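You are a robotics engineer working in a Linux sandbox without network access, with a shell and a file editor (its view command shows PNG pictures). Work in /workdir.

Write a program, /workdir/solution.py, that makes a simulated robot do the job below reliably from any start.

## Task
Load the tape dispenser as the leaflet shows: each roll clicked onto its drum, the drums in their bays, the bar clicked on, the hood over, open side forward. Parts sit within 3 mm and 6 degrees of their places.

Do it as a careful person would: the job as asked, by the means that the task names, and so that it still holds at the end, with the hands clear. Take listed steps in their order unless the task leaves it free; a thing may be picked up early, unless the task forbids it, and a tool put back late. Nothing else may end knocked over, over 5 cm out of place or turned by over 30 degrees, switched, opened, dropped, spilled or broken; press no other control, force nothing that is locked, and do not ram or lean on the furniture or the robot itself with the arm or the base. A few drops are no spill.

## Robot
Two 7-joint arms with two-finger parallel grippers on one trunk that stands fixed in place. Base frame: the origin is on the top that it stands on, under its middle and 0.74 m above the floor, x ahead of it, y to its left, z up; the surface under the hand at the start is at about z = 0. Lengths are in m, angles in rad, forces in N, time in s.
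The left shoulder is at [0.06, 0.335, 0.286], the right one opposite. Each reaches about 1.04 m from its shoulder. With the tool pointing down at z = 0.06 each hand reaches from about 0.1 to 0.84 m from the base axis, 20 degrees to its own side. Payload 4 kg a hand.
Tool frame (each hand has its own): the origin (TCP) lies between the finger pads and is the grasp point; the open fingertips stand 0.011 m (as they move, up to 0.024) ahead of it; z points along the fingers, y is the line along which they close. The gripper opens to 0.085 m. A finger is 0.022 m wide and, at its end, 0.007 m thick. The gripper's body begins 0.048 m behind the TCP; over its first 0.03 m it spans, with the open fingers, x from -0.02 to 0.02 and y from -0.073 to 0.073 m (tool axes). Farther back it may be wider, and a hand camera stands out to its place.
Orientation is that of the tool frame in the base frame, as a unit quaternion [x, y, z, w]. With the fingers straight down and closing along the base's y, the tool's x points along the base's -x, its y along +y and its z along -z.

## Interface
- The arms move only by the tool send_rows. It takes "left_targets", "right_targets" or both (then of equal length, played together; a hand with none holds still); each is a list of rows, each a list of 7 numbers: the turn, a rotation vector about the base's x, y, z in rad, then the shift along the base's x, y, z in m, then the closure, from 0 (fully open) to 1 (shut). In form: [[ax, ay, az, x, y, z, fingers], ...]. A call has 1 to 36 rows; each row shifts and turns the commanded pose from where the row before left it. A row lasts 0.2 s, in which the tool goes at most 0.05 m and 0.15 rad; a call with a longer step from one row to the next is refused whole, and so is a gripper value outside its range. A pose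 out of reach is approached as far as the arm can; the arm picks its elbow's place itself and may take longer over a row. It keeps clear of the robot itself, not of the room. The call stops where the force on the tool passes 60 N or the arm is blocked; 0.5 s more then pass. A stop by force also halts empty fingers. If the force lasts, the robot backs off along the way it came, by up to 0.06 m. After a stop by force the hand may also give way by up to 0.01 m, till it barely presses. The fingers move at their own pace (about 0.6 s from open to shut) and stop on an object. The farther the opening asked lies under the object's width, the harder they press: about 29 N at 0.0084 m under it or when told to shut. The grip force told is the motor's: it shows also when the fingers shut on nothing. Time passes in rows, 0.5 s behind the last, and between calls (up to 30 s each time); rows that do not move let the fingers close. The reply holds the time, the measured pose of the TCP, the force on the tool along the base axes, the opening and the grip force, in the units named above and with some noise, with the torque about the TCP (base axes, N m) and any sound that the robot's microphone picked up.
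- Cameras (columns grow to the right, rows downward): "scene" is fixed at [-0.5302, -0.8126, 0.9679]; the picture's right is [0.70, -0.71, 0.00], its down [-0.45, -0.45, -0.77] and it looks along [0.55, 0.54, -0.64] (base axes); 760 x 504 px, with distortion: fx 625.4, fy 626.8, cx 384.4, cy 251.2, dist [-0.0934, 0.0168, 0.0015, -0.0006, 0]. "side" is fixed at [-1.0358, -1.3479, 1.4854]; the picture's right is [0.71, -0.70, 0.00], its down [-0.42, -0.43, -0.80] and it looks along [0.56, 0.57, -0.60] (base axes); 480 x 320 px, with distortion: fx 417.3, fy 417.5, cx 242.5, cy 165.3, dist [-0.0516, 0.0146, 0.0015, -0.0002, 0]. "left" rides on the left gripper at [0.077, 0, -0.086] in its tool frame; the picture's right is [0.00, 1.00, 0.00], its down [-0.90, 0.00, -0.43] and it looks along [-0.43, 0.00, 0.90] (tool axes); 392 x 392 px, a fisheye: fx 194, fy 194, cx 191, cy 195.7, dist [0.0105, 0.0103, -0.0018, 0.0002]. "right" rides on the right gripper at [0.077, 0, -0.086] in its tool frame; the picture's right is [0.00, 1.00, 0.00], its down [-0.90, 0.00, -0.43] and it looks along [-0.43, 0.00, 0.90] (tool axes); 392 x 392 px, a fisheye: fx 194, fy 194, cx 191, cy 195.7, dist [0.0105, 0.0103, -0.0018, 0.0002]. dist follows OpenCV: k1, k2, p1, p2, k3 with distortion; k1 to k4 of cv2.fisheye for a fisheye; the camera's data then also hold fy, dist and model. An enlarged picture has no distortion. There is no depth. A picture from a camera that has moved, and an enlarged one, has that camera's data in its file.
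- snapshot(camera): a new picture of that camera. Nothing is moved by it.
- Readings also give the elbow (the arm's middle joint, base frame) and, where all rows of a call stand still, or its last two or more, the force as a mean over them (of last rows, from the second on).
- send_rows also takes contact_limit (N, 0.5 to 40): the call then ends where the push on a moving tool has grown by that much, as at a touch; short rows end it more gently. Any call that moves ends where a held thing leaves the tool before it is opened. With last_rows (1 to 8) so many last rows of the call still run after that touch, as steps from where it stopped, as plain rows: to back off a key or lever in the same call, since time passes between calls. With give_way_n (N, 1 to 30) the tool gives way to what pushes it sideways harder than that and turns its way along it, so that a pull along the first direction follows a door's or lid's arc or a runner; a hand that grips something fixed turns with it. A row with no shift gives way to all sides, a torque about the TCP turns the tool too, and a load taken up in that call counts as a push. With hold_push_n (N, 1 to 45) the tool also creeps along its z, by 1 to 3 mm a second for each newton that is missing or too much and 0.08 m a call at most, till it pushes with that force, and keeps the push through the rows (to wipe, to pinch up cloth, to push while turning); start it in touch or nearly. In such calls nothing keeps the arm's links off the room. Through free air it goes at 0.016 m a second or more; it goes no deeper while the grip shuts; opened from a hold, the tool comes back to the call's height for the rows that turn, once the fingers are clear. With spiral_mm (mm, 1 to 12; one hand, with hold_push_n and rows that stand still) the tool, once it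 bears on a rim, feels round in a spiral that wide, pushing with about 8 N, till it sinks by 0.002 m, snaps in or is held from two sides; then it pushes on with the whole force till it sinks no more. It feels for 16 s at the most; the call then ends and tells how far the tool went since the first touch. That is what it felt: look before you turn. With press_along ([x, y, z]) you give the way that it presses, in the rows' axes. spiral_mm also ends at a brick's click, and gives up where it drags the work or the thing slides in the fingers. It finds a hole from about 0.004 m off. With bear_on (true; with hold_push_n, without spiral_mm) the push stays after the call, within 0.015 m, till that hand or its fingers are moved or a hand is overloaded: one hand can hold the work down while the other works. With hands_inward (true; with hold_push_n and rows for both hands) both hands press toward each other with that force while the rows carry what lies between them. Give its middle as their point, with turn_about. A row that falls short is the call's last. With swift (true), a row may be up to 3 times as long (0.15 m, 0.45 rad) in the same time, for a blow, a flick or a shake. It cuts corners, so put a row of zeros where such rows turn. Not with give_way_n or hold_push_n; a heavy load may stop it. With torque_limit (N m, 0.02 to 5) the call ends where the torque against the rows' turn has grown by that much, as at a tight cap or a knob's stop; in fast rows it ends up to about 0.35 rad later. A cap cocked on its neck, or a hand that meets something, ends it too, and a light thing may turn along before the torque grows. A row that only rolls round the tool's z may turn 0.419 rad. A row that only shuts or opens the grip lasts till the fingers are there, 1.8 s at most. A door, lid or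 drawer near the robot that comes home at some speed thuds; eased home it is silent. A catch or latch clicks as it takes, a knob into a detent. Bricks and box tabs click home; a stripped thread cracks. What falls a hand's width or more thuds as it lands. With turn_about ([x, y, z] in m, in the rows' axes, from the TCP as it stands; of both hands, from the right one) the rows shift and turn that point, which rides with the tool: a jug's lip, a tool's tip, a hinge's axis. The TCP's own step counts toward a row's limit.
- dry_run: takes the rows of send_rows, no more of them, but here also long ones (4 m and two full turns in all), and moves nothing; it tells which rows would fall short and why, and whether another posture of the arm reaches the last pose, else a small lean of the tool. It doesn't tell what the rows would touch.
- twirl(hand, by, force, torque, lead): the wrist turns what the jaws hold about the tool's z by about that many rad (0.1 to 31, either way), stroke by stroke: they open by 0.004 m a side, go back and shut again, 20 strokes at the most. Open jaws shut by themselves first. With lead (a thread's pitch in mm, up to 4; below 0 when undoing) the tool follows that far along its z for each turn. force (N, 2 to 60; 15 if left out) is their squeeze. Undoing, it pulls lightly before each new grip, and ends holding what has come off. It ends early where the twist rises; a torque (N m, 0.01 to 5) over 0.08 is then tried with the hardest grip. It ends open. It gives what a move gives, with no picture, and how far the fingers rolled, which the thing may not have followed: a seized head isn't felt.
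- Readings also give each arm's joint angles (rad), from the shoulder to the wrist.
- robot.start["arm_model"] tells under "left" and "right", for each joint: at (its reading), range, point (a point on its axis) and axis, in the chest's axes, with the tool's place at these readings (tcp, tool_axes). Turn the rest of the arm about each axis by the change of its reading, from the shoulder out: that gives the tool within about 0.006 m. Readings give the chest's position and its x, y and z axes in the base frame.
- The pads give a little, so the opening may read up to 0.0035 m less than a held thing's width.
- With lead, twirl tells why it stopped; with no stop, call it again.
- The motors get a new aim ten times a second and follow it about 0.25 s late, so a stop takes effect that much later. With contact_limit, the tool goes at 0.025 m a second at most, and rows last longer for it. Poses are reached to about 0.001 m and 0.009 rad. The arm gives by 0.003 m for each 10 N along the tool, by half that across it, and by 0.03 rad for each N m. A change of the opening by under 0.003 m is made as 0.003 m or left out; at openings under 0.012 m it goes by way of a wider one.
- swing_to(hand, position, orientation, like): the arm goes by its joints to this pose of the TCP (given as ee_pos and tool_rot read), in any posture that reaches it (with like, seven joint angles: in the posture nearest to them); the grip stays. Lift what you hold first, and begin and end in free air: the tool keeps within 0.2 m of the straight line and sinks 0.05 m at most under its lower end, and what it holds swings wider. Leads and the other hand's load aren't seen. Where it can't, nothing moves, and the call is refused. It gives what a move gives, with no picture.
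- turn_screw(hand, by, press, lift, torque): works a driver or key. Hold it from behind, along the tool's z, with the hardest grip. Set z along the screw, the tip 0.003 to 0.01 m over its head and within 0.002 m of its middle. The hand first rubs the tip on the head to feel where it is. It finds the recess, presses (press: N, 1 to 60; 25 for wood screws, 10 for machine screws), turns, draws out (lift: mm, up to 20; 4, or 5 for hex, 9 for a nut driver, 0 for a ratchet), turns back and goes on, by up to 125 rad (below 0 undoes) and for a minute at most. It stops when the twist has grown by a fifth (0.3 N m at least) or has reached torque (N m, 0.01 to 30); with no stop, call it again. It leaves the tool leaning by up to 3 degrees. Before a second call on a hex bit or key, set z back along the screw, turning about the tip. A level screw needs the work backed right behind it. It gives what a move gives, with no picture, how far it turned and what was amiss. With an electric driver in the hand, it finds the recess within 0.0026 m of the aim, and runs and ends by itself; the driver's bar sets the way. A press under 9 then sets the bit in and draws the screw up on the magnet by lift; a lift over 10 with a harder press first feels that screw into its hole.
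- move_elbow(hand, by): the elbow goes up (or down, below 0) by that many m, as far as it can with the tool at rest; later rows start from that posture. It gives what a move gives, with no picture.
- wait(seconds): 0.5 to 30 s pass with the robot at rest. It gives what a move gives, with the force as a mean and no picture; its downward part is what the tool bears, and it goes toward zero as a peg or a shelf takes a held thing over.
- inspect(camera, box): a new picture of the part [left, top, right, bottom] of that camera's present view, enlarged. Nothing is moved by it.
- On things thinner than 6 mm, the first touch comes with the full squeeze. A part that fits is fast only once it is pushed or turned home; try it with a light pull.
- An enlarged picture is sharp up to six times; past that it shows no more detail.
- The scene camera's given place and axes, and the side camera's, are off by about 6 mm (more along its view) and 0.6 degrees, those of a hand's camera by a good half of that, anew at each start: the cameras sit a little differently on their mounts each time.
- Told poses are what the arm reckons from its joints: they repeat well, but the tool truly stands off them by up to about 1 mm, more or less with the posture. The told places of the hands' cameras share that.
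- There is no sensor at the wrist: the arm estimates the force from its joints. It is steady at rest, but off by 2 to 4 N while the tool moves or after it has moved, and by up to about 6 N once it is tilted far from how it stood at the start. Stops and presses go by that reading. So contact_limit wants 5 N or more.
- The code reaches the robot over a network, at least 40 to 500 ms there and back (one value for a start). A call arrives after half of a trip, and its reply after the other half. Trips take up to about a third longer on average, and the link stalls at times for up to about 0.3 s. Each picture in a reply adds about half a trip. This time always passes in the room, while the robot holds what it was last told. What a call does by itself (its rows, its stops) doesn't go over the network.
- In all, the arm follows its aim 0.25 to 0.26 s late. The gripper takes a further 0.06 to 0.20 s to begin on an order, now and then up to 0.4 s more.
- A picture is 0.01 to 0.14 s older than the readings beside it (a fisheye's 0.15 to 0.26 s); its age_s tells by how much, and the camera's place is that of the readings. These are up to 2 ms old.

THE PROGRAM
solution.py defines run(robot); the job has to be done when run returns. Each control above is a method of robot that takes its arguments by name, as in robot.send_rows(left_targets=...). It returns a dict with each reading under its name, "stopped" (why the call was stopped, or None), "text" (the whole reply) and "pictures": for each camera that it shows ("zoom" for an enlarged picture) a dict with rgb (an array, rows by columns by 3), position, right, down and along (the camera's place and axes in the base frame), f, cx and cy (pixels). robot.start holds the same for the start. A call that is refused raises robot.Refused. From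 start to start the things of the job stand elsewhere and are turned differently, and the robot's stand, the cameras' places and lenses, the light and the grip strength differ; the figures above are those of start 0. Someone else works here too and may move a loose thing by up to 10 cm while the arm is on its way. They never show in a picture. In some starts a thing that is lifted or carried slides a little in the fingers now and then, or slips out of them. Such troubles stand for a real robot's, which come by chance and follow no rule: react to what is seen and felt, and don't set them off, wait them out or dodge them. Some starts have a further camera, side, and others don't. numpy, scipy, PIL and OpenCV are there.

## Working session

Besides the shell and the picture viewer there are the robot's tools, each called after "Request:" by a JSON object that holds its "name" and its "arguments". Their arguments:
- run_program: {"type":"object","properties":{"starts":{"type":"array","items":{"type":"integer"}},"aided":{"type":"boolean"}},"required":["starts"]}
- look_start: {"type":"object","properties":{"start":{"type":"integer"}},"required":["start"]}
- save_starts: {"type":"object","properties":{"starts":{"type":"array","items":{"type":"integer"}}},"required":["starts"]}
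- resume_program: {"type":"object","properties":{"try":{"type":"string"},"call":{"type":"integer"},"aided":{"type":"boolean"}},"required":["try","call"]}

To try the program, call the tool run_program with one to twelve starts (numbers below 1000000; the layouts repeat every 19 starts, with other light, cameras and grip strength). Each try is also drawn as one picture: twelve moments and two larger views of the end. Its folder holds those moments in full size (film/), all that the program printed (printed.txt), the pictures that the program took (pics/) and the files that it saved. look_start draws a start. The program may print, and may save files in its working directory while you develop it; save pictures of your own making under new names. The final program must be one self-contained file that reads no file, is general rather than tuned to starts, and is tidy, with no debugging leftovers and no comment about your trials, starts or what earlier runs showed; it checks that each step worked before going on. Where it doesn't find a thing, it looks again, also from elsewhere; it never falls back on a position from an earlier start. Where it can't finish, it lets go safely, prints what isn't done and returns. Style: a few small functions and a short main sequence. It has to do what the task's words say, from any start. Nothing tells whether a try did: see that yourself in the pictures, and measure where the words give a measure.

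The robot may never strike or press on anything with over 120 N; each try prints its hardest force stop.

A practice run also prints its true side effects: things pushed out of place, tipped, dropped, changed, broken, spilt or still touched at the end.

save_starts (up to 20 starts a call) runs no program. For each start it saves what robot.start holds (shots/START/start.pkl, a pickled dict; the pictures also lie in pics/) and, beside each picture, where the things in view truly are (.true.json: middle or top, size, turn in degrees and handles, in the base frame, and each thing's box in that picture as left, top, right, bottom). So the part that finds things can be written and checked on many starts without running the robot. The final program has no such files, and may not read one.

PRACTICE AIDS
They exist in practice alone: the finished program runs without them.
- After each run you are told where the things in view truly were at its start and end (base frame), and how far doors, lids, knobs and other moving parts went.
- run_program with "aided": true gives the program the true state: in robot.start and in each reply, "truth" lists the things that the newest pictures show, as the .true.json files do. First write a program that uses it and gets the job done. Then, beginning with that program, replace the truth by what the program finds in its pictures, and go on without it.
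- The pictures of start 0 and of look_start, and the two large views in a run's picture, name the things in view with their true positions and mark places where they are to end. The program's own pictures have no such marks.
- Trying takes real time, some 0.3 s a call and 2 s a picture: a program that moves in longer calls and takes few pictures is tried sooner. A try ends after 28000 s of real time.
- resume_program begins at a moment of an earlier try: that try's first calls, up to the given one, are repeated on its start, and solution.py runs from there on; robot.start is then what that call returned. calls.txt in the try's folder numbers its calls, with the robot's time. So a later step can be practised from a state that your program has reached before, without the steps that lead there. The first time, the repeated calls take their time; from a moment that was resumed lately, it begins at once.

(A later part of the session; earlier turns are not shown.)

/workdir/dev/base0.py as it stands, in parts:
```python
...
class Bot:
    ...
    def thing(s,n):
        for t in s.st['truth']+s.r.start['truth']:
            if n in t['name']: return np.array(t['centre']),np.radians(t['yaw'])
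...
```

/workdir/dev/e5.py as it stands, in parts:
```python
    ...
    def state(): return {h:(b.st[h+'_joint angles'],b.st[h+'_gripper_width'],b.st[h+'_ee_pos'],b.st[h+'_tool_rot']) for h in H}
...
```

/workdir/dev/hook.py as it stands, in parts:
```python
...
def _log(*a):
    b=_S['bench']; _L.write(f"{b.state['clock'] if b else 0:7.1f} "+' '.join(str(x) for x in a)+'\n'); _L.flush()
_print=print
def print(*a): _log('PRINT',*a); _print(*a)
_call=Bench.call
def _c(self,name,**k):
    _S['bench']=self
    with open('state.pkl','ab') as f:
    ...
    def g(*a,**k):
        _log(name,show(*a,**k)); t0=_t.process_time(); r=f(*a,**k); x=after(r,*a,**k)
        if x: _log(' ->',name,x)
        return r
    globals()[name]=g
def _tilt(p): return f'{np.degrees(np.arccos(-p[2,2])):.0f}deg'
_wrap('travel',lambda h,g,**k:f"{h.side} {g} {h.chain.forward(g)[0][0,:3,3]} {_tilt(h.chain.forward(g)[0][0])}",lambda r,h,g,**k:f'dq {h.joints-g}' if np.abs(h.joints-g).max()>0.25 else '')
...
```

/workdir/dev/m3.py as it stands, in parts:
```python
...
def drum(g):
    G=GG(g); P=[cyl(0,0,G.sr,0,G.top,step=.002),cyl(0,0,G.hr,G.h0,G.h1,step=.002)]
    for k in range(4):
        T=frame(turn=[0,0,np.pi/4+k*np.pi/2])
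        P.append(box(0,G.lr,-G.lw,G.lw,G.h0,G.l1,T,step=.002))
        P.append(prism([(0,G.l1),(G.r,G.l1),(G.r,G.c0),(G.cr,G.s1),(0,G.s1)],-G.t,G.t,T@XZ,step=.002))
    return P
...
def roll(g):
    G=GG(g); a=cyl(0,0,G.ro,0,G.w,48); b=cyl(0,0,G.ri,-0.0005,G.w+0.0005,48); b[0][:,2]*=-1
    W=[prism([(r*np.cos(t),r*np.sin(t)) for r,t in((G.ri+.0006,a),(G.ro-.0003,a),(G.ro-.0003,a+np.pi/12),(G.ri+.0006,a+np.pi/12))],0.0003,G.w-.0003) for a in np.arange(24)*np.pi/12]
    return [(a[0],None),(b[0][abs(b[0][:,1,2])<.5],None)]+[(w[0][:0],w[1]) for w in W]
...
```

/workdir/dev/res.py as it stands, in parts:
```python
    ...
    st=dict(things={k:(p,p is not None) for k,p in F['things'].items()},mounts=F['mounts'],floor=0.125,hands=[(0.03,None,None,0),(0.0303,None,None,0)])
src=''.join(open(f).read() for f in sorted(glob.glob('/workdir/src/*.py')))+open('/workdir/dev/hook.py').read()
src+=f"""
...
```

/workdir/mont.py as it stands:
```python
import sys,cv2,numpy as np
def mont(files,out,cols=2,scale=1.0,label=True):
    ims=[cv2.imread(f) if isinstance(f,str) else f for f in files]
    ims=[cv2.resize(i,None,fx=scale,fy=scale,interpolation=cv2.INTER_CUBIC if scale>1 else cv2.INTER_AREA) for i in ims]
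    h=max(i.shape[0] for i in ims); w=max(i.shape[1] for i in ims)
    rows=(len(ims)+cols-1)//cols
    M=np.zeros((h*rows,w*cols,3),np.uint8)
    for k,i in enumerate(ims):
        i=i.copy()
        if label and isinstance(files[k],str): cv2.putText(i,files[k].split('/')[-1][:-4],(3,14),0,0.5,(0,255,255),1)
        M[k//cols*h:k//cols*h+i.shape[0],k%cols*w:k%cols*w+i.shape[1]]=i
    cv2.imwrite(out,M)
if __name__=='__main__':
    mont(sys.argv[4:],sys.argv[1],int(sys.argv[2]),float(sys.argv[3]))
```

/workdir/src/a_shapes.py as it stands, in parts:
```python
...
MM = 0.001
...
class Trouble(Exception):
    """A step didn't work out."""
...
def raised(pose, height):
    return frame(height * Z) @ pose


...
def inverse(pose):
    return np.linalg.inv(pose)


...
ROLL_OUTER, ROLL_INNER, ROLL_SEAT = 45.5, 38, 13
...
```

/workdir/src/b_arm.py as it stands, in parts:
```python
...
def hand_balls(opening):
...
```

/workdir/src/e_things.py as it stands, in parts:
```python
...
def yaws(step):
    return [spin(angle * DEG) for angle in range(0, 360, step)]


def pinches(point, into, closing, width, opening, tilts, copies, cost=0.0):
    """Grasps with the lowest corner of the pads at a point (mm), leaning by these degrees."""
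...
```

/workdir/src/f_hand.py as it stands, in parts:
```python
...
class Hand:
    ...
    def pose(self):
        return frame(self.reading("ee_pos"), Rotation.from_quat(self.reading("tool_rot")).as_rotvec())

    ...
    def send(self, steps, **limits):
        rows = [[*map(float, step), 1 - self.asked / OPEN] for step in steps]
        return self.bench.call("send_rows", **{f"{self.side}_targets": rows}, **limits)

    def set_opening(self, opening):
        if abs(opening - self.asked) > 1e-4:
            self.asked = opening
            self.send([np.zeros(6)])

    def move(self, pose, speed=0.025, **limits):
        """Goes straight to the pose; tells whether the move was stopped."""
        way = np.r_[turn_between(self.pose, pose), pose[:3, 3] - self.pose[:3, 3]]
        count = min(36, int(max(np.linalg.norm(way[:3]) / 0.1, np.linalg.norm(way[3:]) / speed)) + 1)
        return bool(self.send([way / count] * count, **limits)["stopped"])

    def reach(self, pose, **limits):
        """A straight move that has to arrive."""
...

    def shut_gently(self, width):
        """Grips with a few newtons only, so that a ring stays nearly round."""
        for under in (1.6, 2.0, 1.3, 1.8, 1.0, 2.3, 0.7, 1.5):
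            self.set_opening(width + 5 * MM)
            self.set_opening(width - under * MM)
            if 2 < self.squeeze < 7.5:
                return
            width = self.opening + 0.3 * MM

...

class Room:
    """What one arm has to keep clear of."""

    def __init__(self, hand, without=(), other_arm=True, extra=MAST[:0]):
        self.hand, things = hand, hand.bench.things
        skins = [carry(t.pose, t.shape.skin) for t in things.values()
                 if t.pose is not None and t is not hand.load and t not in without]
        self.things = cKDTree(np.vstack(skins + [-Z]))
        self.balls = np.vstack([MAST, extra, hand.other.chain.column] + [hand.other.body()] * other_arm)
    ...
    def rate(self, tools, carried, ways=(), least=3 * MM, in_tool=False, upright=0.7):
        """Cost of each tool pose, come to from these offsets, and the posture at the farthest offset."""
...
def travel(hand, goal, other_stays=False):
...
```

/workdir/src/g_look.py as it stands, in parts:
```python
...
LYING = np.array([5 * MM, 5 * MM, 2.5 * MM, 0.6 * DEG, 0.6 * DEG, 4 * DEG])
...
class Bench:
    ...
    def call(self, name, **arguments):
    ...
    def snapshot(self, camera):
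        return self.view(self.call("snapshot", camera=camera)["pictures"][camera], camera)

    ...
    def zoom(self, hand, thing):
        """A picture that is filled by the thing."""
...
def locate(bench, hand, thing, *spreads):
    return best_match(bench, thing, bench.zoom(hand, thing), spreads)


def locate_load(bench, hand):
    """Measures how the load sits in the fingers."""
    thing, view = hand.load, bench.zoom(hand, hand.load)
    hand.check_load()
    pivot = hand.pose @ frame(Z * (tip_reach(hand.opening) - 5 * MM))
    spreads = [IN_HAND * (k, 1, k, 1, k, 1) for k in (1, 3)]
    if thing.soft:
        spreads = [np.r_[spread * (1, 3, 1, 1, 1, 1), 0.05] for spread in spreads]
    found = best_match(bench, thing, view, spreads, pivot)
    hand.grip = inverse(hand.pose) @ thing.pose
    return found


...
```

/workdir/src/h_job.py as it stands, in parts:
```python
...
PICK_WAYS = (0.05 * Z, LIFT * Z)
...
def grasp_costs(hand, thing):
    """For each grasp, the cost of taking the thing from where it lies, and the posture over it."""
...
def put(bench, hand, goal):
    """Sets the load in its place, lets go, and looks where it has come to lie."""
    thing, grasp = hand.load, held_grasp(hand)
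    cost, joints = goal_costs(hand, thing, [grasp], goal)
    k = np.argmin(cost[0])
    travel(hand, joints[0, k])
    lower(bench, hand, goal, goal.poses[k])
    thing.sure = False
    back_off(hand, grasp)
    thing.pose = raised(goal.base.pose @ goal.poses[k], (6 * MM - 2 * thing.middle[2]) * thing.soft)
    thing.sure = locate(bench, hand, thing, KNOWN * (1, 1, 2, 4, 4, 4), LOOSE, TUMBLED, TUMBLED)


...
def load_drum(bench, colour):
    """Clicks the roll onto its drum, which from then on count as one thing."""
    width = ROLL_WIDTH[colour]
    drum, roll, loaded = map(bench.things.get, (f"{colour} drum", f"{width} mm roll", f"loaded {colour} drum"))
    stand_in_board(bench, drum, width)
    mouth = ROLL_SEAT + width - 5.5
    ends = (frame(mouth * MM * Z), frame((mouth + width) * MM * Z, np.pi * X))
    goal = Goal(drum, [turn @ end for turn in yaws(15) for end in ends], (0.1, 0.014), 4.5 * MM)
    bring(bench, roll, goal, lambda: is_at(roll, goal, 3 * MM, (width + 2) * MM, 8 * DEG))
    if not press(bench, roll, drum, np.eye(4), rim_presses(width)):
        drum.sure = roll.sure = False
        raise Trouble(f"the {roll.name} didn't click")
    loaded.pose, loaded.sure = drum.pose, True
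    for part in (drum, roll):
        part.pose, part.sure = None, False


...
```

```bash
cd /workdir && cut -c1-175 runs/016_start0/log.txt | head -90
```

```text
  311.0   offsets red drum 0.3 -3.1 0.1
  311.0   offsets red drum 101.9 -3.0 0.1
  311.0   offsets red drum 0.3 -3.1 0.1
  311.0   offsets 24 mm roll 216.7 -32.5 0.2
  311.0 pick 24 mm roll
  315.0 travel right [ 1.27  0.78  0.    1.18 -0.    1.18  0.57] [0.23 0.23 0.16] 0deg
  318.6   fit#1 24 mm roll r1 share 0.91 d [ 0.22 -1.17  0.39] 0.5deg err [-0.12 -0.21  0.76] tilt 0.5/0 yaw -0.1/33.0 0.1s
  321.2   fit#2 24 mm roll r1 share 0.89 d [0.65 0.25 0.54] 0.1deg err [0.54 0.04 1.3 ] tilt 0.6/0 yaw -0.2/33.0 0.1s
  324.4   hold off [-0.42 -0.04  0.17] [ 1.25  0.95 -0.03  1.28  0.03  0.92  0.55]
  327.0   width 8.4 3.6
  331.6 put 24 mm roll right
  331.6 travel right [ 1.09  1.07  0.    0.57 -0.    1.51 -1.36] [0.38 0.28 0.16] 0deg
  340.1   fit#3 24 mm roll r1 share 0.73 d [-2.78 -4.02 -1.44] 0.6deg err [-2.63 -3.04 -0.21] tilt 0.2/1 yaw -120.1/-87.0 0.1s
  340.1   fit#4 red drum r1 share 0.68 d [-0.42 -0.08  1.61] 0.2deg err [-1.03  1.   -1.02] tilt 0.1/0 yaw 29.6/-105.0 0.1s
  340.1   fit#5 red drum r1 share 0.76 d [ 0.12 -0.64  3.73] 0.2deg err [-0.49  0.44  1.09] tilt 0.0/0 yaw 29.6/-105.0 0.1s
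  343.9 sink off [-0.42  0.74 81.53] [-0.2   0.1   0.28]
  351.5  -> sink True off [-0.52  0.84 -0.77] [ 0.11 -0.18 -0.19] F [2.2, -0.1, 0.8]
  351.5   fit#6 24 mm roll r1 share 0.79 d [-0.03 -0.14  0.89] 0.2deg err [-1.9  -3.86 -0.18] tilt 0.4/1 yaw -120.5/-88.0 0.1s
  351.5   fit#7 red drum r1 share 0.74 d [-0.14 -0.4   0.08] 0.2deg err [-0.63  0.04  1.18] tilt 0.2/0 yaw 29.7/-105.0 0.1s
  355.6 sink off [ 0.71 -0.32 14.24] [-0.35  0.01 -0.2 ]
  358.0    ! send_rows stopped in row 7 (right hand): the force on the tool changed by as much as was asked; the   
  358.0  -> sink True off [0.81 0.38 3.54] [ 0.21 -0.07  0.16] F [1.8, -0.5, 1.1]
  362.5   fit#8 24 mm roll r1 share 0.50 d [4.94 0.31 0.27] 2.2deg err [  0.31   0.29 -11.05] tilt 2.3/17 yaw -120.5/-90.0 0.1s
  362.5   fit#9 24 mm roll r1 share 0.84 d [ 3.8  -0.26 13.1 ] 17.1deg err [-0.83 -0.28  1.78] tilt 17.1/17 yaw -119.5/-90.0 0.1s
  362.5   offsets 24 mm roll 3.8 -4.9 17.1
  362.5 pick 24 mm roll
  365.1 travel left [-0.02  0.23 -0.    2.    0.07  0.94 -0.  ] [0.39 0.35 0.19] 4deg
  373.5   fit#10 24 mm roll l1 share 0.90 d [-0.29  0.55 -0.84] 1.7deg err [-1.12  0.27  0.94] tilt 17.3/17 yaw -118.2/-90.0 0.1s
  376.2   fit#11 24 mm roll l1 share 0.90 d [0.15 0.14 0.2 ] 0.6deg err [-0.97  0.41  1.14] tilt 17.5/17 yaw -117.7/-90.0 0.1s
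  379.3   hold off [0.29 0.26 0.16] [-0.05  0.52  0.    2.17  0.07  0.5  -0.04]
  381.9   width 9.2 4.4
  385.9 put 24 mm roll left
  385.9 travel left [-0.14  0.39  0.    1.91 -0.29  0.97  2.16] [0.43 0.31 0.17] 15deg
  395.0   fit#12 24 mm roll l1 share 0.76 d [ 3.31 -0.66 -0.25] 1.8deg err [ 3.68  1.01 -2.19] tilt 1.8/2 yaw 135.6/164.0 0.1s
  395.0   fit#13 red drum l1 share 0.83 d [-1.75  4.47  0.39] 3.4deg err [-0.38  1.51  1.57] tilt 0.2/0 yaw 26.3/-109.0 0.1s
  399.0 sink off [-0.14  0.24 86.2 ] [ 0.25 -0.03  0.1 ]
  406.8  -> sink True off [ 0.06  0.04 -1.9 ] [0.19 0.07 0.09] F [2.8, 1.5, 1.2]
  406.8   fit#14 24 mm roll l1 share 0.82 d [-0.15 -0.44  0.33] 0.9deg err [ 3.55  0.06 -1.43] tilt 0.6/1 yaw 132.3/159.0 0.1s
  406.8   fit#15 red drum l1 share 0.81 d [-0.22 -0.14 -0.21] 0.3deg err [-0.6   1.36  1.36] tilt 0.4/0 yaw 26.1/-109.0 0.1s
  410.7 sink off [-0.1  -0.09 12.51] [-0.14  0.33 -0.21]
  412.8    ! send_rows stopped in row 6 (left hand): the force on the tool changed by as much as was asked; the c  
  412.8  -> sink True off [-0.1  -0.09  1.31] [-0.06 -0.13  0.17] F [-0.3, -1.0, 2.5]
  417.3   fit#16 24 mm roll l1 share 0.38 d [-3.88  1.44  3.99] 2.7deg err [ 0.59  0.68 -6.15] tilt 2.0/21 yaw 128.9/157.0 0.1s
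  417.3   fit#17 24 mm roll l1 share 0.92 d [-4.89  2.4   9.57] 20.7deg err [-0.43  1.64 -0.57] tilt 20.2/21 yaw 127.3/157.0 0.1s
  417.3   offsets 24 mm roll 5.4 -8.4 20.6
  417.3 pick 24 mm roll
  420.1 travel left [-0.08  0.17  0.    2.1  -0.01  0.76  0.71] [0.4  0.36 0.19] 6deg
  427.4   fit#18 24 mm roll l1 share 0.95 d [-0.36 -0.27  0.75] 0.3deg err [-0.79  1.37  0.18] tilt 20.3/21 yaw 127.1/157.0 0.1s
  429.8   fit#19 24 mm roll l1 share 0.97 d [-0.24 -0.    0.64] 0.2deg err [-1.02  1.37  0.82] tilt 20.4/21 yaw 127.1/157.0 0.1s
  432.9   hold off [-0.44  0.12  0.64] [-0.09  0.47 -0.    2.29 -0.05  0.27  0.76]
  435.5   width 8.7 4.2
  439.6 put 24 mm roll left
  439.6 travel left [ 0.3   0.32 -0.    2.02  0.36  0.83  1.35] [0.42 0.3  0.17] 15deg
  443.5   fit#20 24 mm roll l1 share 0.85 d [ 2.27  1.78 -0.09] 4.2deg err [ 1.73  1.68 -0.  ] tilt 4.4/4 yaw 55.0/83.0 0.1s
  443.5   fit#21 red drum l1 share 0.20 d [0.15 3.88 1.31] 0.2deg err [-1.46  4.25  2.67] tilt 0.4/0 yaw 25.9/-124.0 0.1s
  443.5   fit#22 red drum l1 share 0.80 d [1.1  0.88 0.06] 15.1deg err [-0.5   1.24  1.43] tilt 0.6/0 yaw 11.0/-124.0 0.1s
  447.8 sink off [ 0.82  0.16 84.94] [ 0.28  0.36 -0.01]
  455.7  -> sink True off [ 0.62  0.46 -2.46] [-0.1  -0.38 -0.04] F [0.3, -1.4, 1.9]
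  455.7   fit#23 24 mm roll l1 share 0.83 d [ 0.2  -0.07 -0.  ] 0.1deg err [ 1.52  1.46 -0.78] tilt 0.3/0 yaw 40.9/69.0 0.1s
  455.7   fit#24 red drum l1 share 0.70 d [ 0.51 -0.17 -0.48] 0.2deg err [0.   1.07 0.95] tilt 0.5/0 yaw 10.9/-124.0 0.1s
  455.7   fit#25 red drum l1 share 0.69 d [ 0.49 -0.1  -0.61] 0.2deg err [-0.02  1.15  0.82] tilt 0.5/0 yaw 10.8/-124.0 0.1s
  459.6 sink off [-0.87  0.27 11.93] [0.19 0.29 0.41]
  461.6  -> sink True off [ 0.73 -0.33 -0.27] [ 0.19 -0.59 -0.07] F [1.6, 0.1, 3.1]
  466.0   fit#26 24 mm roll l1 share 0.86 d [-1.82  0.64 10.91] 10.8deg err [ 0.2   1.55 -0.65] tilt 10.8/12 yaw 41.9/69.0 0.1s
  466.0   offsets 24 mm roll 1.9 -7.1 10.8
  466.0 pick 24 mm roll
  468.8 travel right [ 1.19  0.95 -0.    0.76  0.17  1.34 -1.81] [0.36 0.28 0.18] 11deg
  477.6   fit#27 24 mm roll r1 share 0.88 d [-0.78 -0.86  1.34] 0.7deg err [-0.58  0.7   0.7 ] tilt 11.5/12 yaw 42.2/69.0 0.1s
  480.0   fit#28 24 mm roll r1 share 0.89 d [ 0.16 -0.84  0.21] 0.4deg err [-0.42 -0.15  0.91] tilt 11.8/12 yaw 41.9/69.0 0.1s
  483.1   hold off [0.24 0.18 0.25] [ 1.2   1.06  0.02  0.97  0.2   1.03 -1.88]
  485.7   width 8.4 6.8
  489.6 put 24 mm roll right
  489.6 travel right [ 1.11  1.07  0.    0.56 -0.    1.5  -1.71] [0.37 0.28 0.16] 1deg
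  492.3   fit#29 24 mm roll r1 share 0.79 d [-2.16 -1.15 -0.47] 0.7deg err [-2.04 -0.27  0.38] tilt 0.6/1 yaw 41.3/68.0 0.1s
  492.3   fit#30 red drum r1 share 0.05 d [-1.64  0.29  0.17] 0.0deg err [  -1.64    2.36 -100.88] tilt 0.5/11 yaw 10.9/-118.0 0.1s
  492.3   fit#31 red drum r1 share 0.13 d [-4.09  3.97  0.61] 5.1deg err [  -4.09    6.04 -100.45] tilt 0.5/11 yaw 16.0/-118.0 0.1s
  492.3 PRINT the red drum isn't where it was; trying again
  492.3 find red drum
  492.3 travel left [-0.18  0.16 -0.    1.8  -0.    1.18  2.06] [0.41 0.39 0.27] nandeg
  500.8 travel left [-1.32  0.24 -0.    2.26 -0.52  1.26  0.89] [0.24 0.43 0.21] 42deg
  506.2 travel left [0.69 0.88 0.   1.1  0.46 1.74 2.35] [0.5  0.14 0.2 ] 42deg
  514.3   cands [(0.14, 0.28, 0.16), (0.119, 0.28, 0.11), (0.02, 0.38, 0.23), (0.017, 0.38, 0.34)] 0.9s
  514.3 study red drum [0.28 0.13 0.03]
  514.3   fit#32 red drum l1 share 0.21 d [ 1.28 -7.82 -2.99] 3.1deg err [-5.71 -6.51  4.95] tilt 100.3/149 yaw -12.0/16.0 0.1s
  514.3 travel left [-0.2   0.19 -0.    2.24 -0.46  0.91  2.41] [0.32 0.27 0.17] 22deg
  520.8   fit#33 red drum l2 share 0.16 d [  6.61 -10.35   6.94] 13.5deg err [-0.38 -9.04 14.88] tilt 94.5/149 yaw -8.5/16.0 0.1s
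  520.8  -> study False
  520.8 study red drum [0.28 0.14 0.03]
  520.8   fit#34 red drum l1 share 0.35 d [ 1.43  5.15 -1.71] 46.6deg err [-10.95   7.38   6.23] tilt 99.7/149 yaw -136.3/16.0 0.1s
  520.8 travel left [1.32 0.68 0.   1.55 0.49 1.49 1.75] [0.29 0.01 0.19] 42deg
```

```bash
cd /workdir && python3 mont.py view/a.png 3 1.0 runs/016_start0/f00{3,6}.jpg runs/016_start0/f0{14,23}.jpg runs/015_start0/f00{3,5}.jpg
```

```text
(no output)
```

View /workdir/view/a.png

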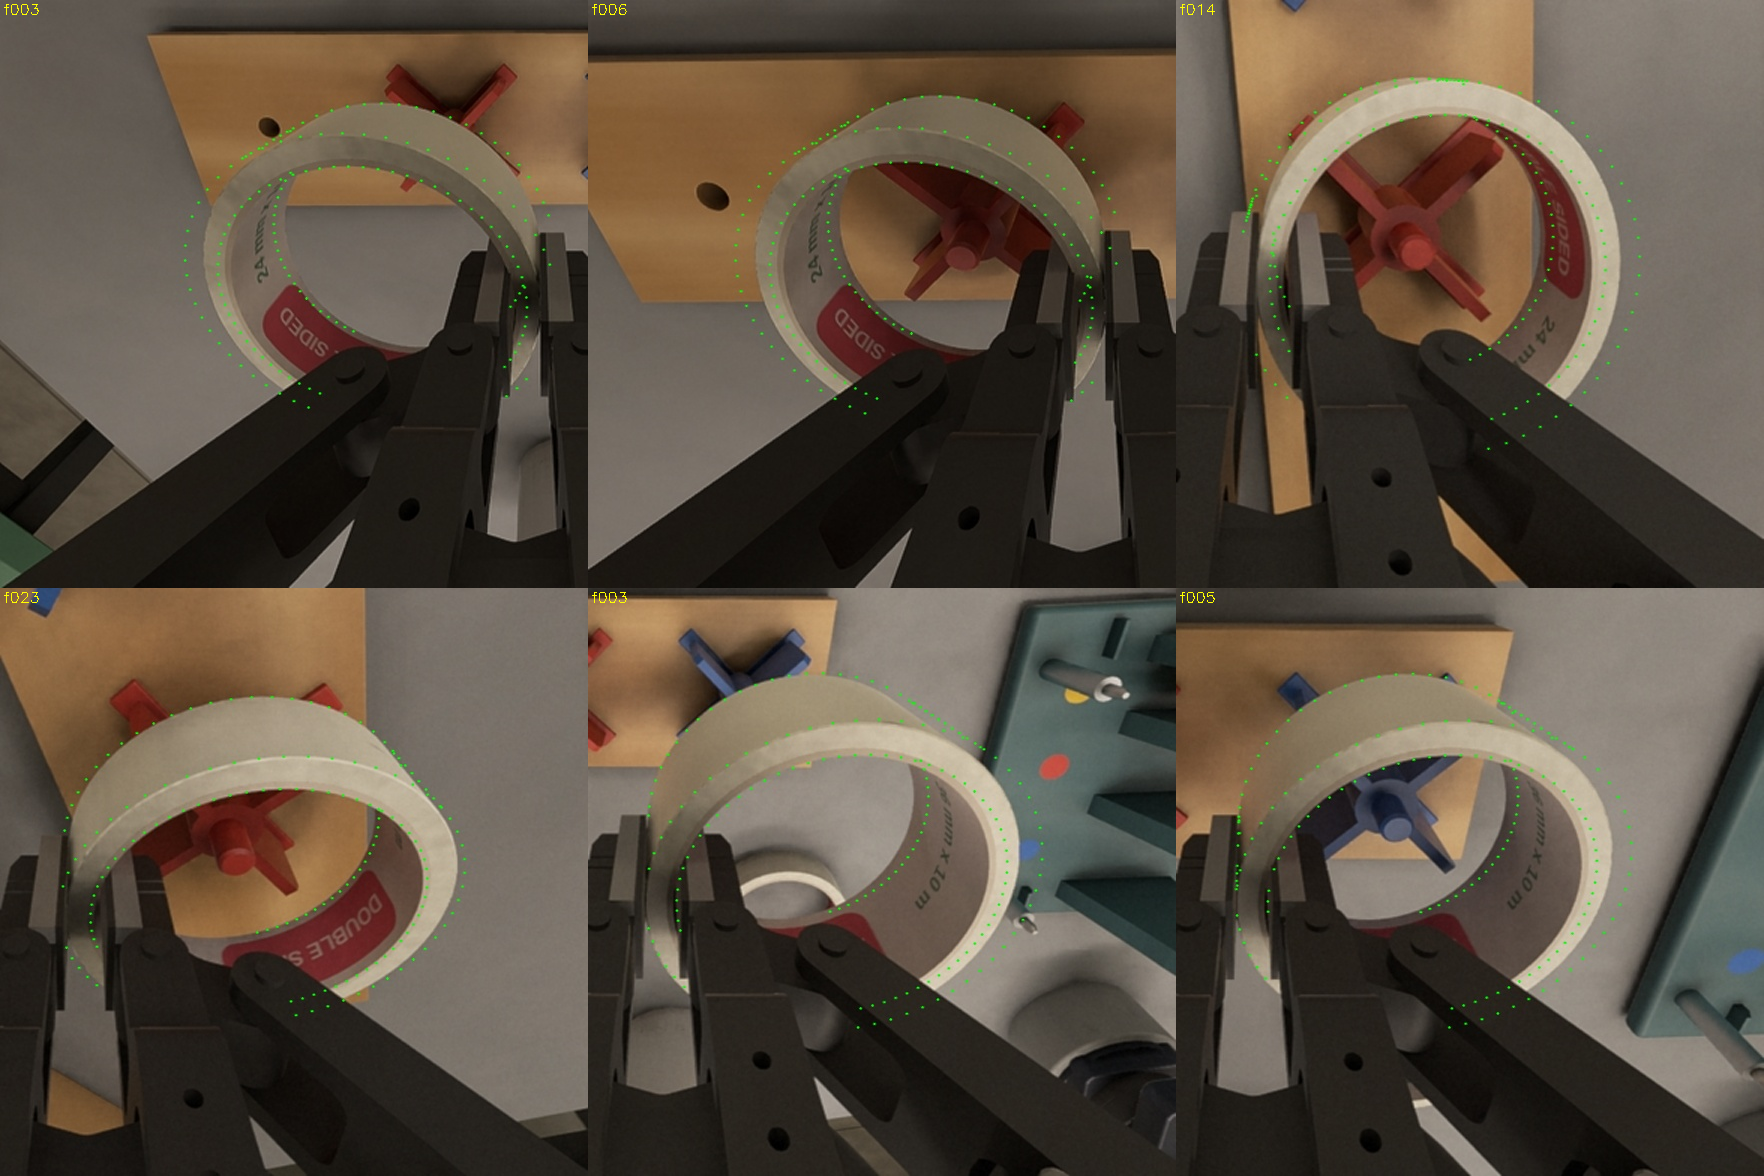

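```bash
cd /workdir && cat > dev/r4.py <<'EOF'
def body(b):
    h=b.hands[0]; roll=b.things['24 mm roll']; W=24
    def tru(): return [t for t in b.robot.snapshot(camera=h.side)['truth'] if 'medium' in t['name']][0]
    gs=pinches((0,0,0),-Z,Y,60,50,(0,),yaws(15)); tools=roll.pose@np.array([g.tool for g in gs])
    cost,joints=Room(h,[roll],False).rate(raised(tools,0.02),hand_balls(0.05),PICK_WAYS); k=np.argmin(cost); assert cost[k]<np.inf
    h.set_opening(0.048); travel(h,joints[k]); locate(b,h,roll,LYING)
    n=0
    for depth,w in ((6,85),(9,85),(12,85),(9,64),(9,62),(18,70)):
        t=raised(roll.pose@gs[k].tool,(W-depth)*MM); h.set_opening(0.046); h.reach(raised(t,0.03)); h.reach(t,speed=0.005)
        h.set_opening(w*MM); a=(h.opening,h.squeeze); ro=tru(); z0=ro['centre'][2]
        h.move(raised(t,0.03),speed=0.005); ro=tru(); v=b.zoom(h,roll) if 0 else b.snapshot(h.side); cv2.imwrite(f'a{n}.png',v.rgb[:,:,::-1]); n+=1
        _print(depth,w,a,'z0',z0,'up',(np.array(ro['centre'])-h.pose[:3,3]*(1,1,0))*1000,ro['tilt'],h.opening,h.squeeze)
        h.move(raised(t,0.002),speed=0.005); h.set_opening(0.046); h.move(raised(t,0.06)); locate(b,h,roll,LYING)
EOF
python3 dev/res.py 008 311.0 dev/r4.py
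```

```text
008_start0 call 150 at 311.0
```

Request:
{"name": "resume_program", "arguments": {"try": "008_start0", "call": 150, "aided": true}}

```text
start 0: the program ran to its end; ended at 311 s after 0 calls; force stops 0; side effects: none; picture: runs/017_start0/film.png
truly, at the start (base frame, m): bench tape dispenser middle [0.244, -0.004, 0.042], turned 168.0 degrees; yellow drum middle [0.416, 0.412, 0.023], turned -105.0 degrees; red drum middle [0.389, 0.314, 0.029], turned -105.0 degrees; blue drum middle [0.362, 0.216, 0.035], turned -105.0 degrees; clear dust hood middle [0.394, -0.314, 0.068], turned -96.0 degrees; narrow tape roll middle [0.22, 0.457, 0.006], turned -78.0 degrees; medium tape roll middle [0.194, 0.219, 0.012], turned 33.0 degrees; wide tape roll middle [0.167, -0.235, 0.018], turned -107.0 degrees; tape rest bar middle [0.168, -0.464, 0.006], turned -44.0 degrees; leaflet middle [0.603, 0.048, 0.133], turned -93.0 degrees; loading board middle [0.389, 0.314, 0.007], turned -105.0 degrees
truly, at the end (base frame, m): bench tape dispenser middle [0.244, -0.004, 0.042], turned 168.0 degrees; yellow drum middle [0.299, -0.033, 0.07], turned -103.0 degrees; red drum middle [0.389, 0.314, 0.029], turned -105.0 degrees; blue drum middle [0.362, 0.216, 0.035], turned -105.0 degrees; clear dust hood middle [0.394, -0.314, 0.068], turned -96.0 degrees; narrow tape roll middle [0.299, -0.033, 0.07], turned -103.0 degrees; medium tape roll middle [0.194, 0.219, 0.012], turned 33.0 degrees; wide tape roll middle [0.167, -0.235, 0.018], turned -107.0 degrees; tape rest bar middle [0.168, -0.464, 0.006], turned -44.0 degrees; leaflet middle [0.603, 0.048, 0.133], turned -93.0 degrees; loading board middle [0.389, 0.314, 0.007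], turned -105.0 degrees
EXC AssertionError()
```

```bash
cd /workdir && sed -i 's/h=b.hands\[0\]/h=b.hands[1]/' dev/r4.py && python3 dev/res.py 008 311.0 dev/r4.py
```

```text
008_start0 call 150 at 311.0
```

Request:
{"name": "resume_program", "arguments": {"try": "008_start0", "call": 150, "aided": true}}

```text
start 0: the program ran to its end; ended at 401 s after 71 calls; force stops 0; side effects: none; picture: runs/018_start0/film.png
truly, at the start (base frame, m): bench tape dispenser middle [0.244, -0.004, 0.042], turned 168.0 degrees; yellow drum middle [0.416, 0.412, 0.023], turned -105.0 degrees; red drum middle [0.389, 0.314, 0.029], turned -105.0 degrees; blue drum middle [0.362, 0.216, 0.035], turned -105.0 degrees; clear dust hood middle [0.394, -0.314, 0.068], turned -96.0 degrees; narrow tape roll middle [0.22, 0.457, 0.006], turned -78.0 degrees; medium tape roll middle [0.194, 0.219, 0.012], turned 33.0 degrees; wide tape roll middle [0.167, -0.235, 0.018], turned -107.0 degrees; tape rest bar middle [0.168, -0.464, 0.006], turned -44.0 degrees; leaflet middle [0.603, 0.048, 0.133], turned -93.0 degrees; loading board middle [0.389, 0.314, 0.007], turned -105.0 degrees
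truly, at the end (base frame, m): bench tape dispenser middle [0.244, -0.004, 0.042], turned 168.0 degrees; yellow drum middle [0.299, -0.033, 0.07], turned -103.0 degrees; red drum middle [0.389, 0.314, 0.029], turned -105.0 degrees; blue drum middle [0.362, 0.216, 0.035], turned -105.0 degrees; clear dust hood middle [0.394, -0.314, 0.068], turned -96.0 degrees; narrow tape roll middle [0.299, -0.033, 0.07], turned -103.0 degrees; medium tape roll middle [0.202, 0.21, 0.012], turned 29.0 degrees; wide tape roll middle [0.167, -0.235, 0.018], turned -107.0 degrees; tape rest bar middle [0.168, -0.464, 0.006], turned -44.0 degrees; loading board middle [0.389, 0.314, 0.007], turned -105.0 degrees; leaflet middle [0.603, 0.048, 0.133], turned -93.0 degrees
6 85 (0.085, 0.1) z0 0.023 up [-0.5  0.  52. ] 1 0.085 0.0
9 85 (0.085, 0.2) z0 0.012 up [-0.2 -1.6 12. ] 0 0.085 0.1
12 85 (0.085, 0.6) z0 0.012 up [-2.3 -2.  12. ] 0 0.085 0.0
9 64 (0.0652, 0.1) z0 0.012 up [ 0.5 -1.1 12. ] 0 0.0644 0.1
9 62 (0.0624, 0.0) z0 0.012 up [-1.8 -0.1 12. ] 0 0.0616 0.0
18 70 (0.0728, 0.1) z0 0.017 up [ 0.4 -0.8 47. ] 0 0.0728 0.1
```

```bash
cd /workdir && python3 mont.py view/a.png 3 1.3 runs/018_start0/a{0,1,2,3,4,5}.png
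```

```text
(no output)
```

View /workdir/view/a.png

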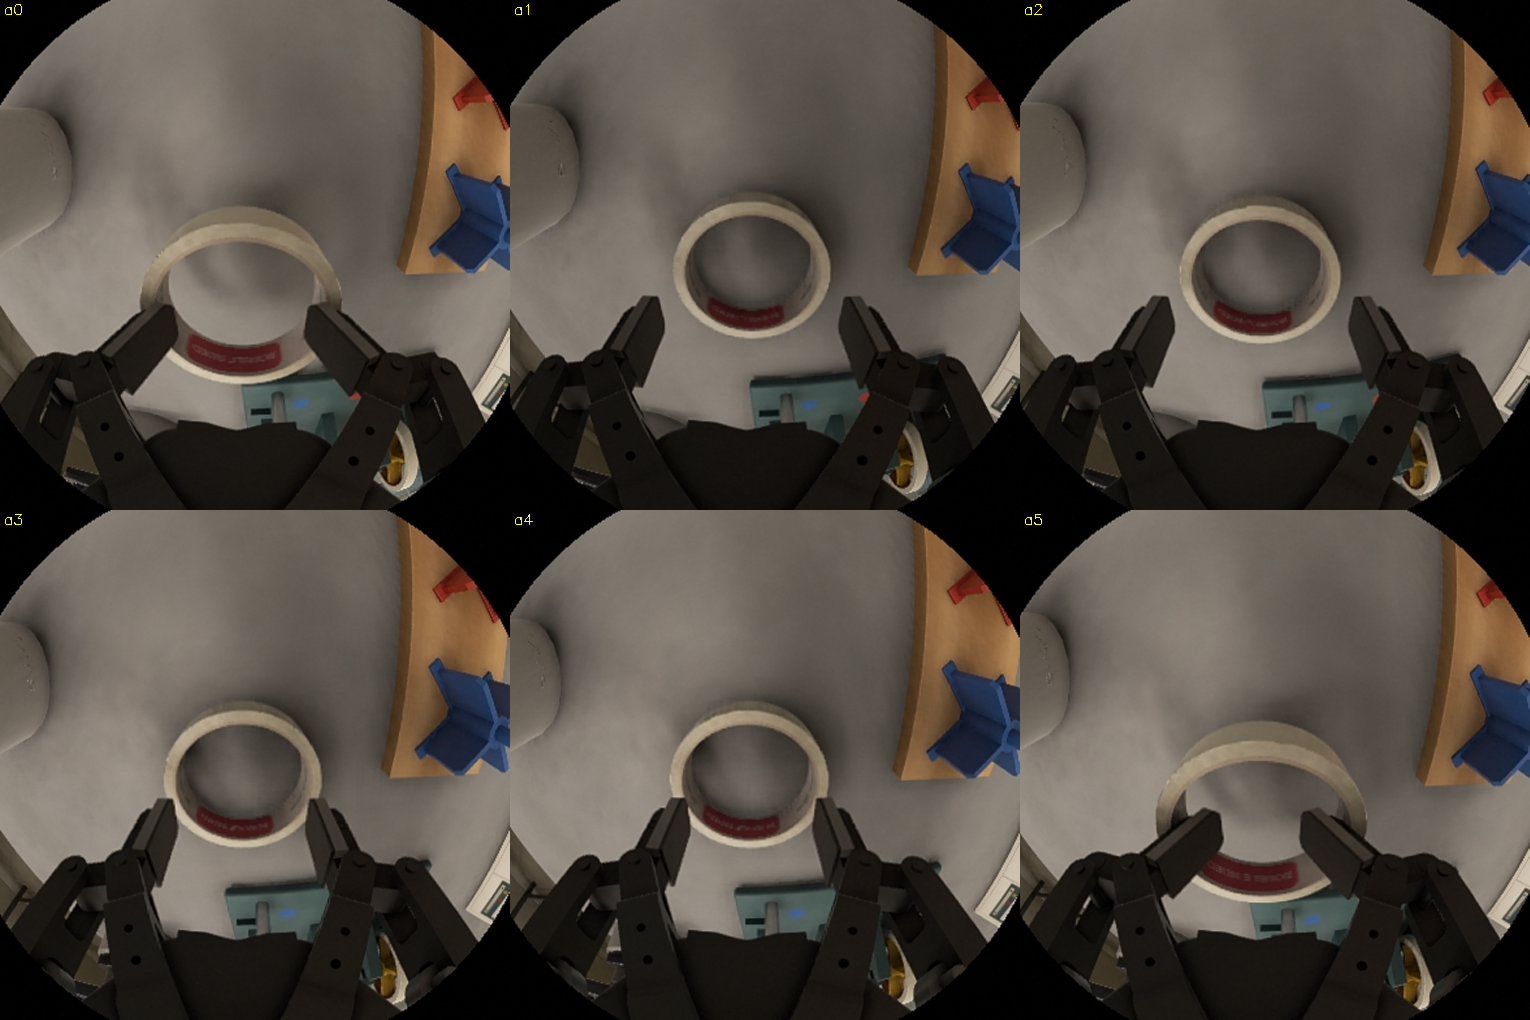

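```bash
cd /workdir && cat > dev/r5.py <<'EOF'
_fit=fit; LAST={}
def fit(*a):
    r=_fit(*a); LAST['v']=r[0]; return r
def body(b):
    for name,rn,h in (('24 mm roll','medium',b.hands[1]),('36 mm roll','wide',b.hands[0])):
        roll=b.things[name]
        def tru(): return [t for t in b.robot.snapshot(camera=h.side)['truth'] if rn in t['name']][0]
        cost,joints=grasp_costs(h,roll); k=np.argmin(cost); assert cost[k]<np.inf; g=roll.grasps[k]
        h.set_opening(0.017); travel(h,joints[k]); locate(b,h,roll,LYING); h.reach(raised(roll.pose@g.tool,0.04)); locate(b,h,roll,LYING)
        t=roll.pose@g.tool; h.reach(t,speed=0.006); p0=roll.pose
        for w in (9.4,9,9,8.7,8.7,8.4,8.4,8.1,8.1,7.8,7.4,7,6.8,6.5):
            h.set_opening(0.0134); h.set_opening(w*MM); a=(round(h.opening*1000,1),h.squeeze)
            h.load,h.grip,h.width=roll,inverse(h.pose)@p0,0.001; h.check_load=lambda:0
            h.move(raised(t,0.012),speed=0.004); b.call('wait',seconds=1); ok=locate_load(b,h); ro=tru()
            _print(rn,w,a,(round(h.opening*1000,1),h.squeeze),'up',round(ro['centre'][2]*1000-int(name[:2])/2),'tilt',ro['tilt'],'squash',round(LAST['v'][6]*91,1))
            h.load=None; h.move(raised(t,0.0005),speed=0.004)
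        h.set_opening(0.015); h.move(raised(t,0.14),speed=0.015)
EOF
python3 dev/res.py 008 311.0 dev/r5.py
```

```text
008_start0 call 150 at 311.0
```

Request:
{"name": "resume_program", "arguments": {"try": "008_start0", "call": 150, "aided": true}}

```text
start 0: the program ran to its end; ended at 564 s after 215 calls; force stops 0; side effects: none; picture: runs/019_start0/film.png
truly, at the start (base frame, m): bench tape dispenser middle [0.244, -0.004, 0.042], turned 168.0 degrees; yellow drum middle [0.416, 0.412, 0.023], turned -105.0 degrees; red drum middle [0.389, 0.314, 0.029], turned -105.0 degrees; blue drum middle [0.362, 0.216, 0.035], turned -105.0 degrees; clear dust hood middle [0.394, -0.314, 0.068], turned -96.0 degrees; narrow tape roll middle [0.22, 0.457, 0.006], turned -78.0 degrees; medium tape roll middle [0.194, 0.219, 0.012], turned 33.0 degrees; wide tape roll middle [0.167, -0.235, 0.018], turned -107.0 degrees; tape rest bar middle [0.168, -0.464, 0.006], turned -44.0 degrees; leaflet middle [0.603, 0.048, 0.133], turned -93.0 degrees; loading board middle [0.389, 0.314, 0.007], turned -105.0 degrees
truly, at the end (base frame, m): bench tape dispenser middle [0.244, -0.004, 0.042], turned 168.0 degrees; yellow drum middle [0.299, -0.033, 0.07], turned -103.0 degrees; red drum middle [0.389, 0.314, 0.029], turned -105.0 degrees; blue drum middle [0.362, 0.216, 0.035], turned -105.0 degrees; clear dust hood middle [0.394, -0.314, 0.068], turned -96.0 degrees; narrow tape roll middle [0.299, -0.033, 0.07], turned -103.0 degrees; medium tape roll middle [0.195, 0.219, 0.012], turned 33.0 degrees; wide tape roll middle [0.167, -0.233, 0.018], turned -110.0 degrees; tape rest bar middle [0.168, -0.464, 0.006], turned -44.0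 degrees
medium 9.4 (9.2, 0.0) (9.2, 0.2) up 0 tilt 0 squash 0.8
medium 9 (8.7, 0.9) (8.7, 0.6) up 11 tilt 1 squash -0.8
medium 9 (9.5, 0.1) (9.5, 0.1) up 0 tilt 0 squash 0.8
medium 8.7 (9.2, 0.0) (9.2, 0.0) up 0 tilt 0 squash 0.4
medium 8.7 (8.7, 1.0) (8.7, 0.4) up 11 tilt 0 squash 0.0
medium 8.4 (9.2, 0.0) (9.2, 0.1) up 0 tilt 0 squash 0.6
medium 8.4 (8.7, 0.5) (8.7, 1.0) up 11 tilt 1 squash -0.9
medium 8.1 (8.4, 2.6) (8.4, 2.0) up 11 tilt 0 squash 1.2
medium 8.1 (8.7, 0.1) (8.7, 0.3) up 10 tilt 1 squash -0.8
medium 7.8 (8.4, 2.6) (8.4, 2.3) up 12 tilt 0 squash 1.1
medium 7.4 (8.4, 4.3) (8.4, 4.2) up 12 tilt 0 squash 2.5
medium 7 (8.4, 5.4) (8.4, 4.5) up 11 tilt 0 squash 3.3
medium 6.8 (8.4, 6.9) (8.4, 5.2) up 11 tilt 1 squash 3.4
medium 6.5 (8.4, 6.7) (8.4, 5.4) up 12 tilt 0 squash 3.4
wide 9.4 (9.2, 0.1) (9.2, 0.1) up 0 tilt 0 squash 0.6
wide 9 (8.7, 0.2) (9.2, 1.2) up 10 tilt 1 squash -0.7
wide 9 (9.5, 0.0) (9.5, 0.0) up 0 tilt 0 squash 0.6
wide 8.7 (9.5, 0.0) (9.5, 0.1) up 0 tilt 0 squash 0.8
wide 8.7 (9.2, 0.0) (9.2, 0.1) up 0 tilt 0 squash 0.9
wide 8.4 (8.7, 0.6) (8.7, 1.0) up 11 tilt 1 squash -0.8
wide 8.4 (8.7, 2.0) (8.4, 2.2) up 11 tilt 0 squash 1.2
wide 8.1 (8.7, 0.1) (8.7, 0.1) up 0 tilt 0 squash 0.8
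wide 8.1 (8.7, 2.3) (8.7, 2.3) up 11 tilt 1 squash 0.9
wide 7.8 (8.4, 3.2) (8.4, 3.2) up 11 tilt 1 squash 2.2
wide 7.4 (8.4, 4.8) (8.4, 4.4) up 11 tilt 0 squash 3.0
wide 7 (8.4, 6.0) (8.4, 5.2) up 11 tilt 0 squash 3.3
wide 6.8 (8.4, 6.3) (8.4, 5.5) up 11 tilt 0 squash 3.2
wide 6.5 (8.4, 6.1) (8.4, 5.3) up 11 tilt 0 squash 3.5
```

```bash
cd /workdir && cat > dev/ed.py <<'EOF'
def sub(path,old,new,count=1):
    path='/workdir/'+path; s=open(path).read(); assert old in s,(path,old); open(path,'w').write(s.replace(old,new,count))
def between(path,a,b,new):
    path='/workdir/'+path; s=open(path).read(); i=s.index(a); j=s.index(b,i+1) if b else len(s); open(path,'w').write(s[:i]+new+s[j:])
A,B,C,D,E,F,G,H='src/a_shapes.py src/b_arm.py src/c_vision.py src/d_search.py src/e_things.py src/f_hand.py src/g_look.py src/h_job.py'.split(); K='dev/hook.py'
EOF
python3 - <<'EOF'
exec(open('/workdir/dev/ed.py').read())
between(F,"    def shut_gently","class Room",'''    def shut_gently(self, opening):
        """Grips with about 2 N: any more would flatten a ring too much for its drum."""
        for _ in range(12):
            self.set_opening(opening + 5 * MM)
            self.asked = opening
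            self.send([np.zeros(6)] * 4)
            if 1.2 < self.squeeze < 3 or opening < 6 * MM:
                return
            if self.squeeze < 2:
                opening -= (1.5 - self.squeeze) * 0.25 * MM
            else:
                opening = max(opening + 0.2 * MM, self.opening - 0.6 * MM)

    def take_hold(self, thing, grasp):
        if thing.soft:
            self.shut_gently(grasp.width)
        else:
            self.set_opening(0)
        if abs(self.opening - grasp.width) > 3.5 * MM or self.squeeze < 0.5:
            self.set_opening(grasp.opening)
            thing.sure = False
            raise Trouble(f"the fingers missed the {thing.name}")
        self.load, self.grip, self.width = thing, inverse(self.pose) @ thing.pose, self.opening

    def let_go(self, opening):
        self.load = None
        self.set_opening(opening)

    def check_load(self, unseen=False):
        if self.load and (self.opening < self.width / 2 or unseen and self.squeeze < 0.5):
            thing, self.load = self.load, None
            thing.sure = False
            raise Trouble(f"the {thing.name} slipped out")


''')
sub(G,'''    hand.grip = inverse(hand.pose) @ thing.pose
    return found''','''    hand.grip = inverse(hand.pose) @ thing.pose
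    hand.check_load(unseen=not found)
    return found''')
sub(G,"spread * (1, 3, 1, 1, 1, 1), 0.05]","spread * (1, 2, 1, 1, 1, 1), 0.03]")
sub(H,"mouth = ROLL_SEAT + width - 5.5","mouth = ROLL_SEAT + width - 9")
sub(H,"(0.1, 0.014), 4.5 * MM)","(0.1, 0.016), 4 * MM)")
sub(H,"(6 * MM - 2 * thing.middle[2]) * thing.soft","(10 * MM - 2 * thing.middle[2]) * thing.soft")
sub(K,"def _tilt(p): return f'{np.degrees(np.arccos(-p[2,2])):.0f}deg'","def _tilt(p): return f'{np.degrees(np.arccos(np.clip(-p[2,2],-1,1))):.0f}deg'\n_wrap('locate_load',lambda b,h:f'{h.opening*1000:.1f} {h.squeeze}')")
sub(K,"def print(*a): _log('PRINT',*a); _print(*a)","""def print(*a):
    _log('PRINT',*a); _S['np']=_S.get('np',0)+1
    if _S['np']<=6: _print(f"{_S['bench'].state['clock']:.0f}",*a)
    if _S['np']>_S.get('maxp',14): raise RuntimeError('too many troubles')""")
EOF
python3 dev/res.py 008 311.0 dev/r3.py
```

```text
008_start0 call 150 at 311.0
```

Request:
{"name": "resume_program", "arguments": {"try": "008_start0", "call": 150, "aided": true}}

```text
start 0: the program ran to its end; ended at 966 s after 331 calls; force stops 0; side effects: feed drum wide is still touched; picture: runs/020_start0/film.png
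truly, at the start (base frame, m): bench tape dispenser middle [0.244, -0.004, 0.042], turned 168.0 degrees; yellow drum middle [0.416, 0.412, 0.023], turned -105.0 degrees; red drum middle [0.389, 0.314, 0.029], turned -105.0 degrees; blue drum middle [0.362, 0.216, 0.035], turned -105.0 degrees; clear dust hood middle [0.394, -0.314, 0.068], turned -96.0 degrees; narrow tape roll middle [0.22, 0.457, 0.006], turned -78.0 degrees; medium tape roll middle [0.194, 0.219, 0.012], turned 33.0 degrees; wide tape roll middle [0.167, -0.235, 0.018], turned -107.0 degrees; tape rest bar middle [0.168, -0.464, 0.006], turned -44.0 degrees; leaflet middle [0.603, 0.048, 0.133], turned -93.0 degrees; loading board middle [0.389, 0.314, 0.007], turned -105.0 degrees
truly, at the end (base frame, m): bench tape dispenser middle [0.244, -0.004, 0.042], turned 168.0 degrees; yellow drum middle [0.299, -0.033, 0.07], turned -103.0 degrees; red drum middle [0.253, -0.023, 0.07], turned -103.0 degrees; blue drum middle [0.271, -0.168, 0.315], turned -80.0 degrees; clear dust hood middle [0.394, -0.314, 0.068], turned -96.0 degrees; narrow tape roll middle [0.299, -0.033, 0.07], turned -103.0 degrees; medium tape roll middle [0.253, -0.023, 0.07], turned -103.0 degrees; wide tape roll middle [0.271, -0.168, 0.315], turned 20.0 degrees; tape rest bar middle [0.168, -0.464, 0.006], turned -44.0 degrees
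581 the fingers missed the loaded blue drum; trying again
613 the fingers missed the loaded blue drum; trying again
640 the fingers missed the loaded blue drum; trying again
664 the fingers missed the loaded blue drum; trying again
691 the fingers missed the loaded blue drum; trying again
716 the fingers missed the loaded blue drum; trying again
EXC RuntimeError('too many troubles')
```

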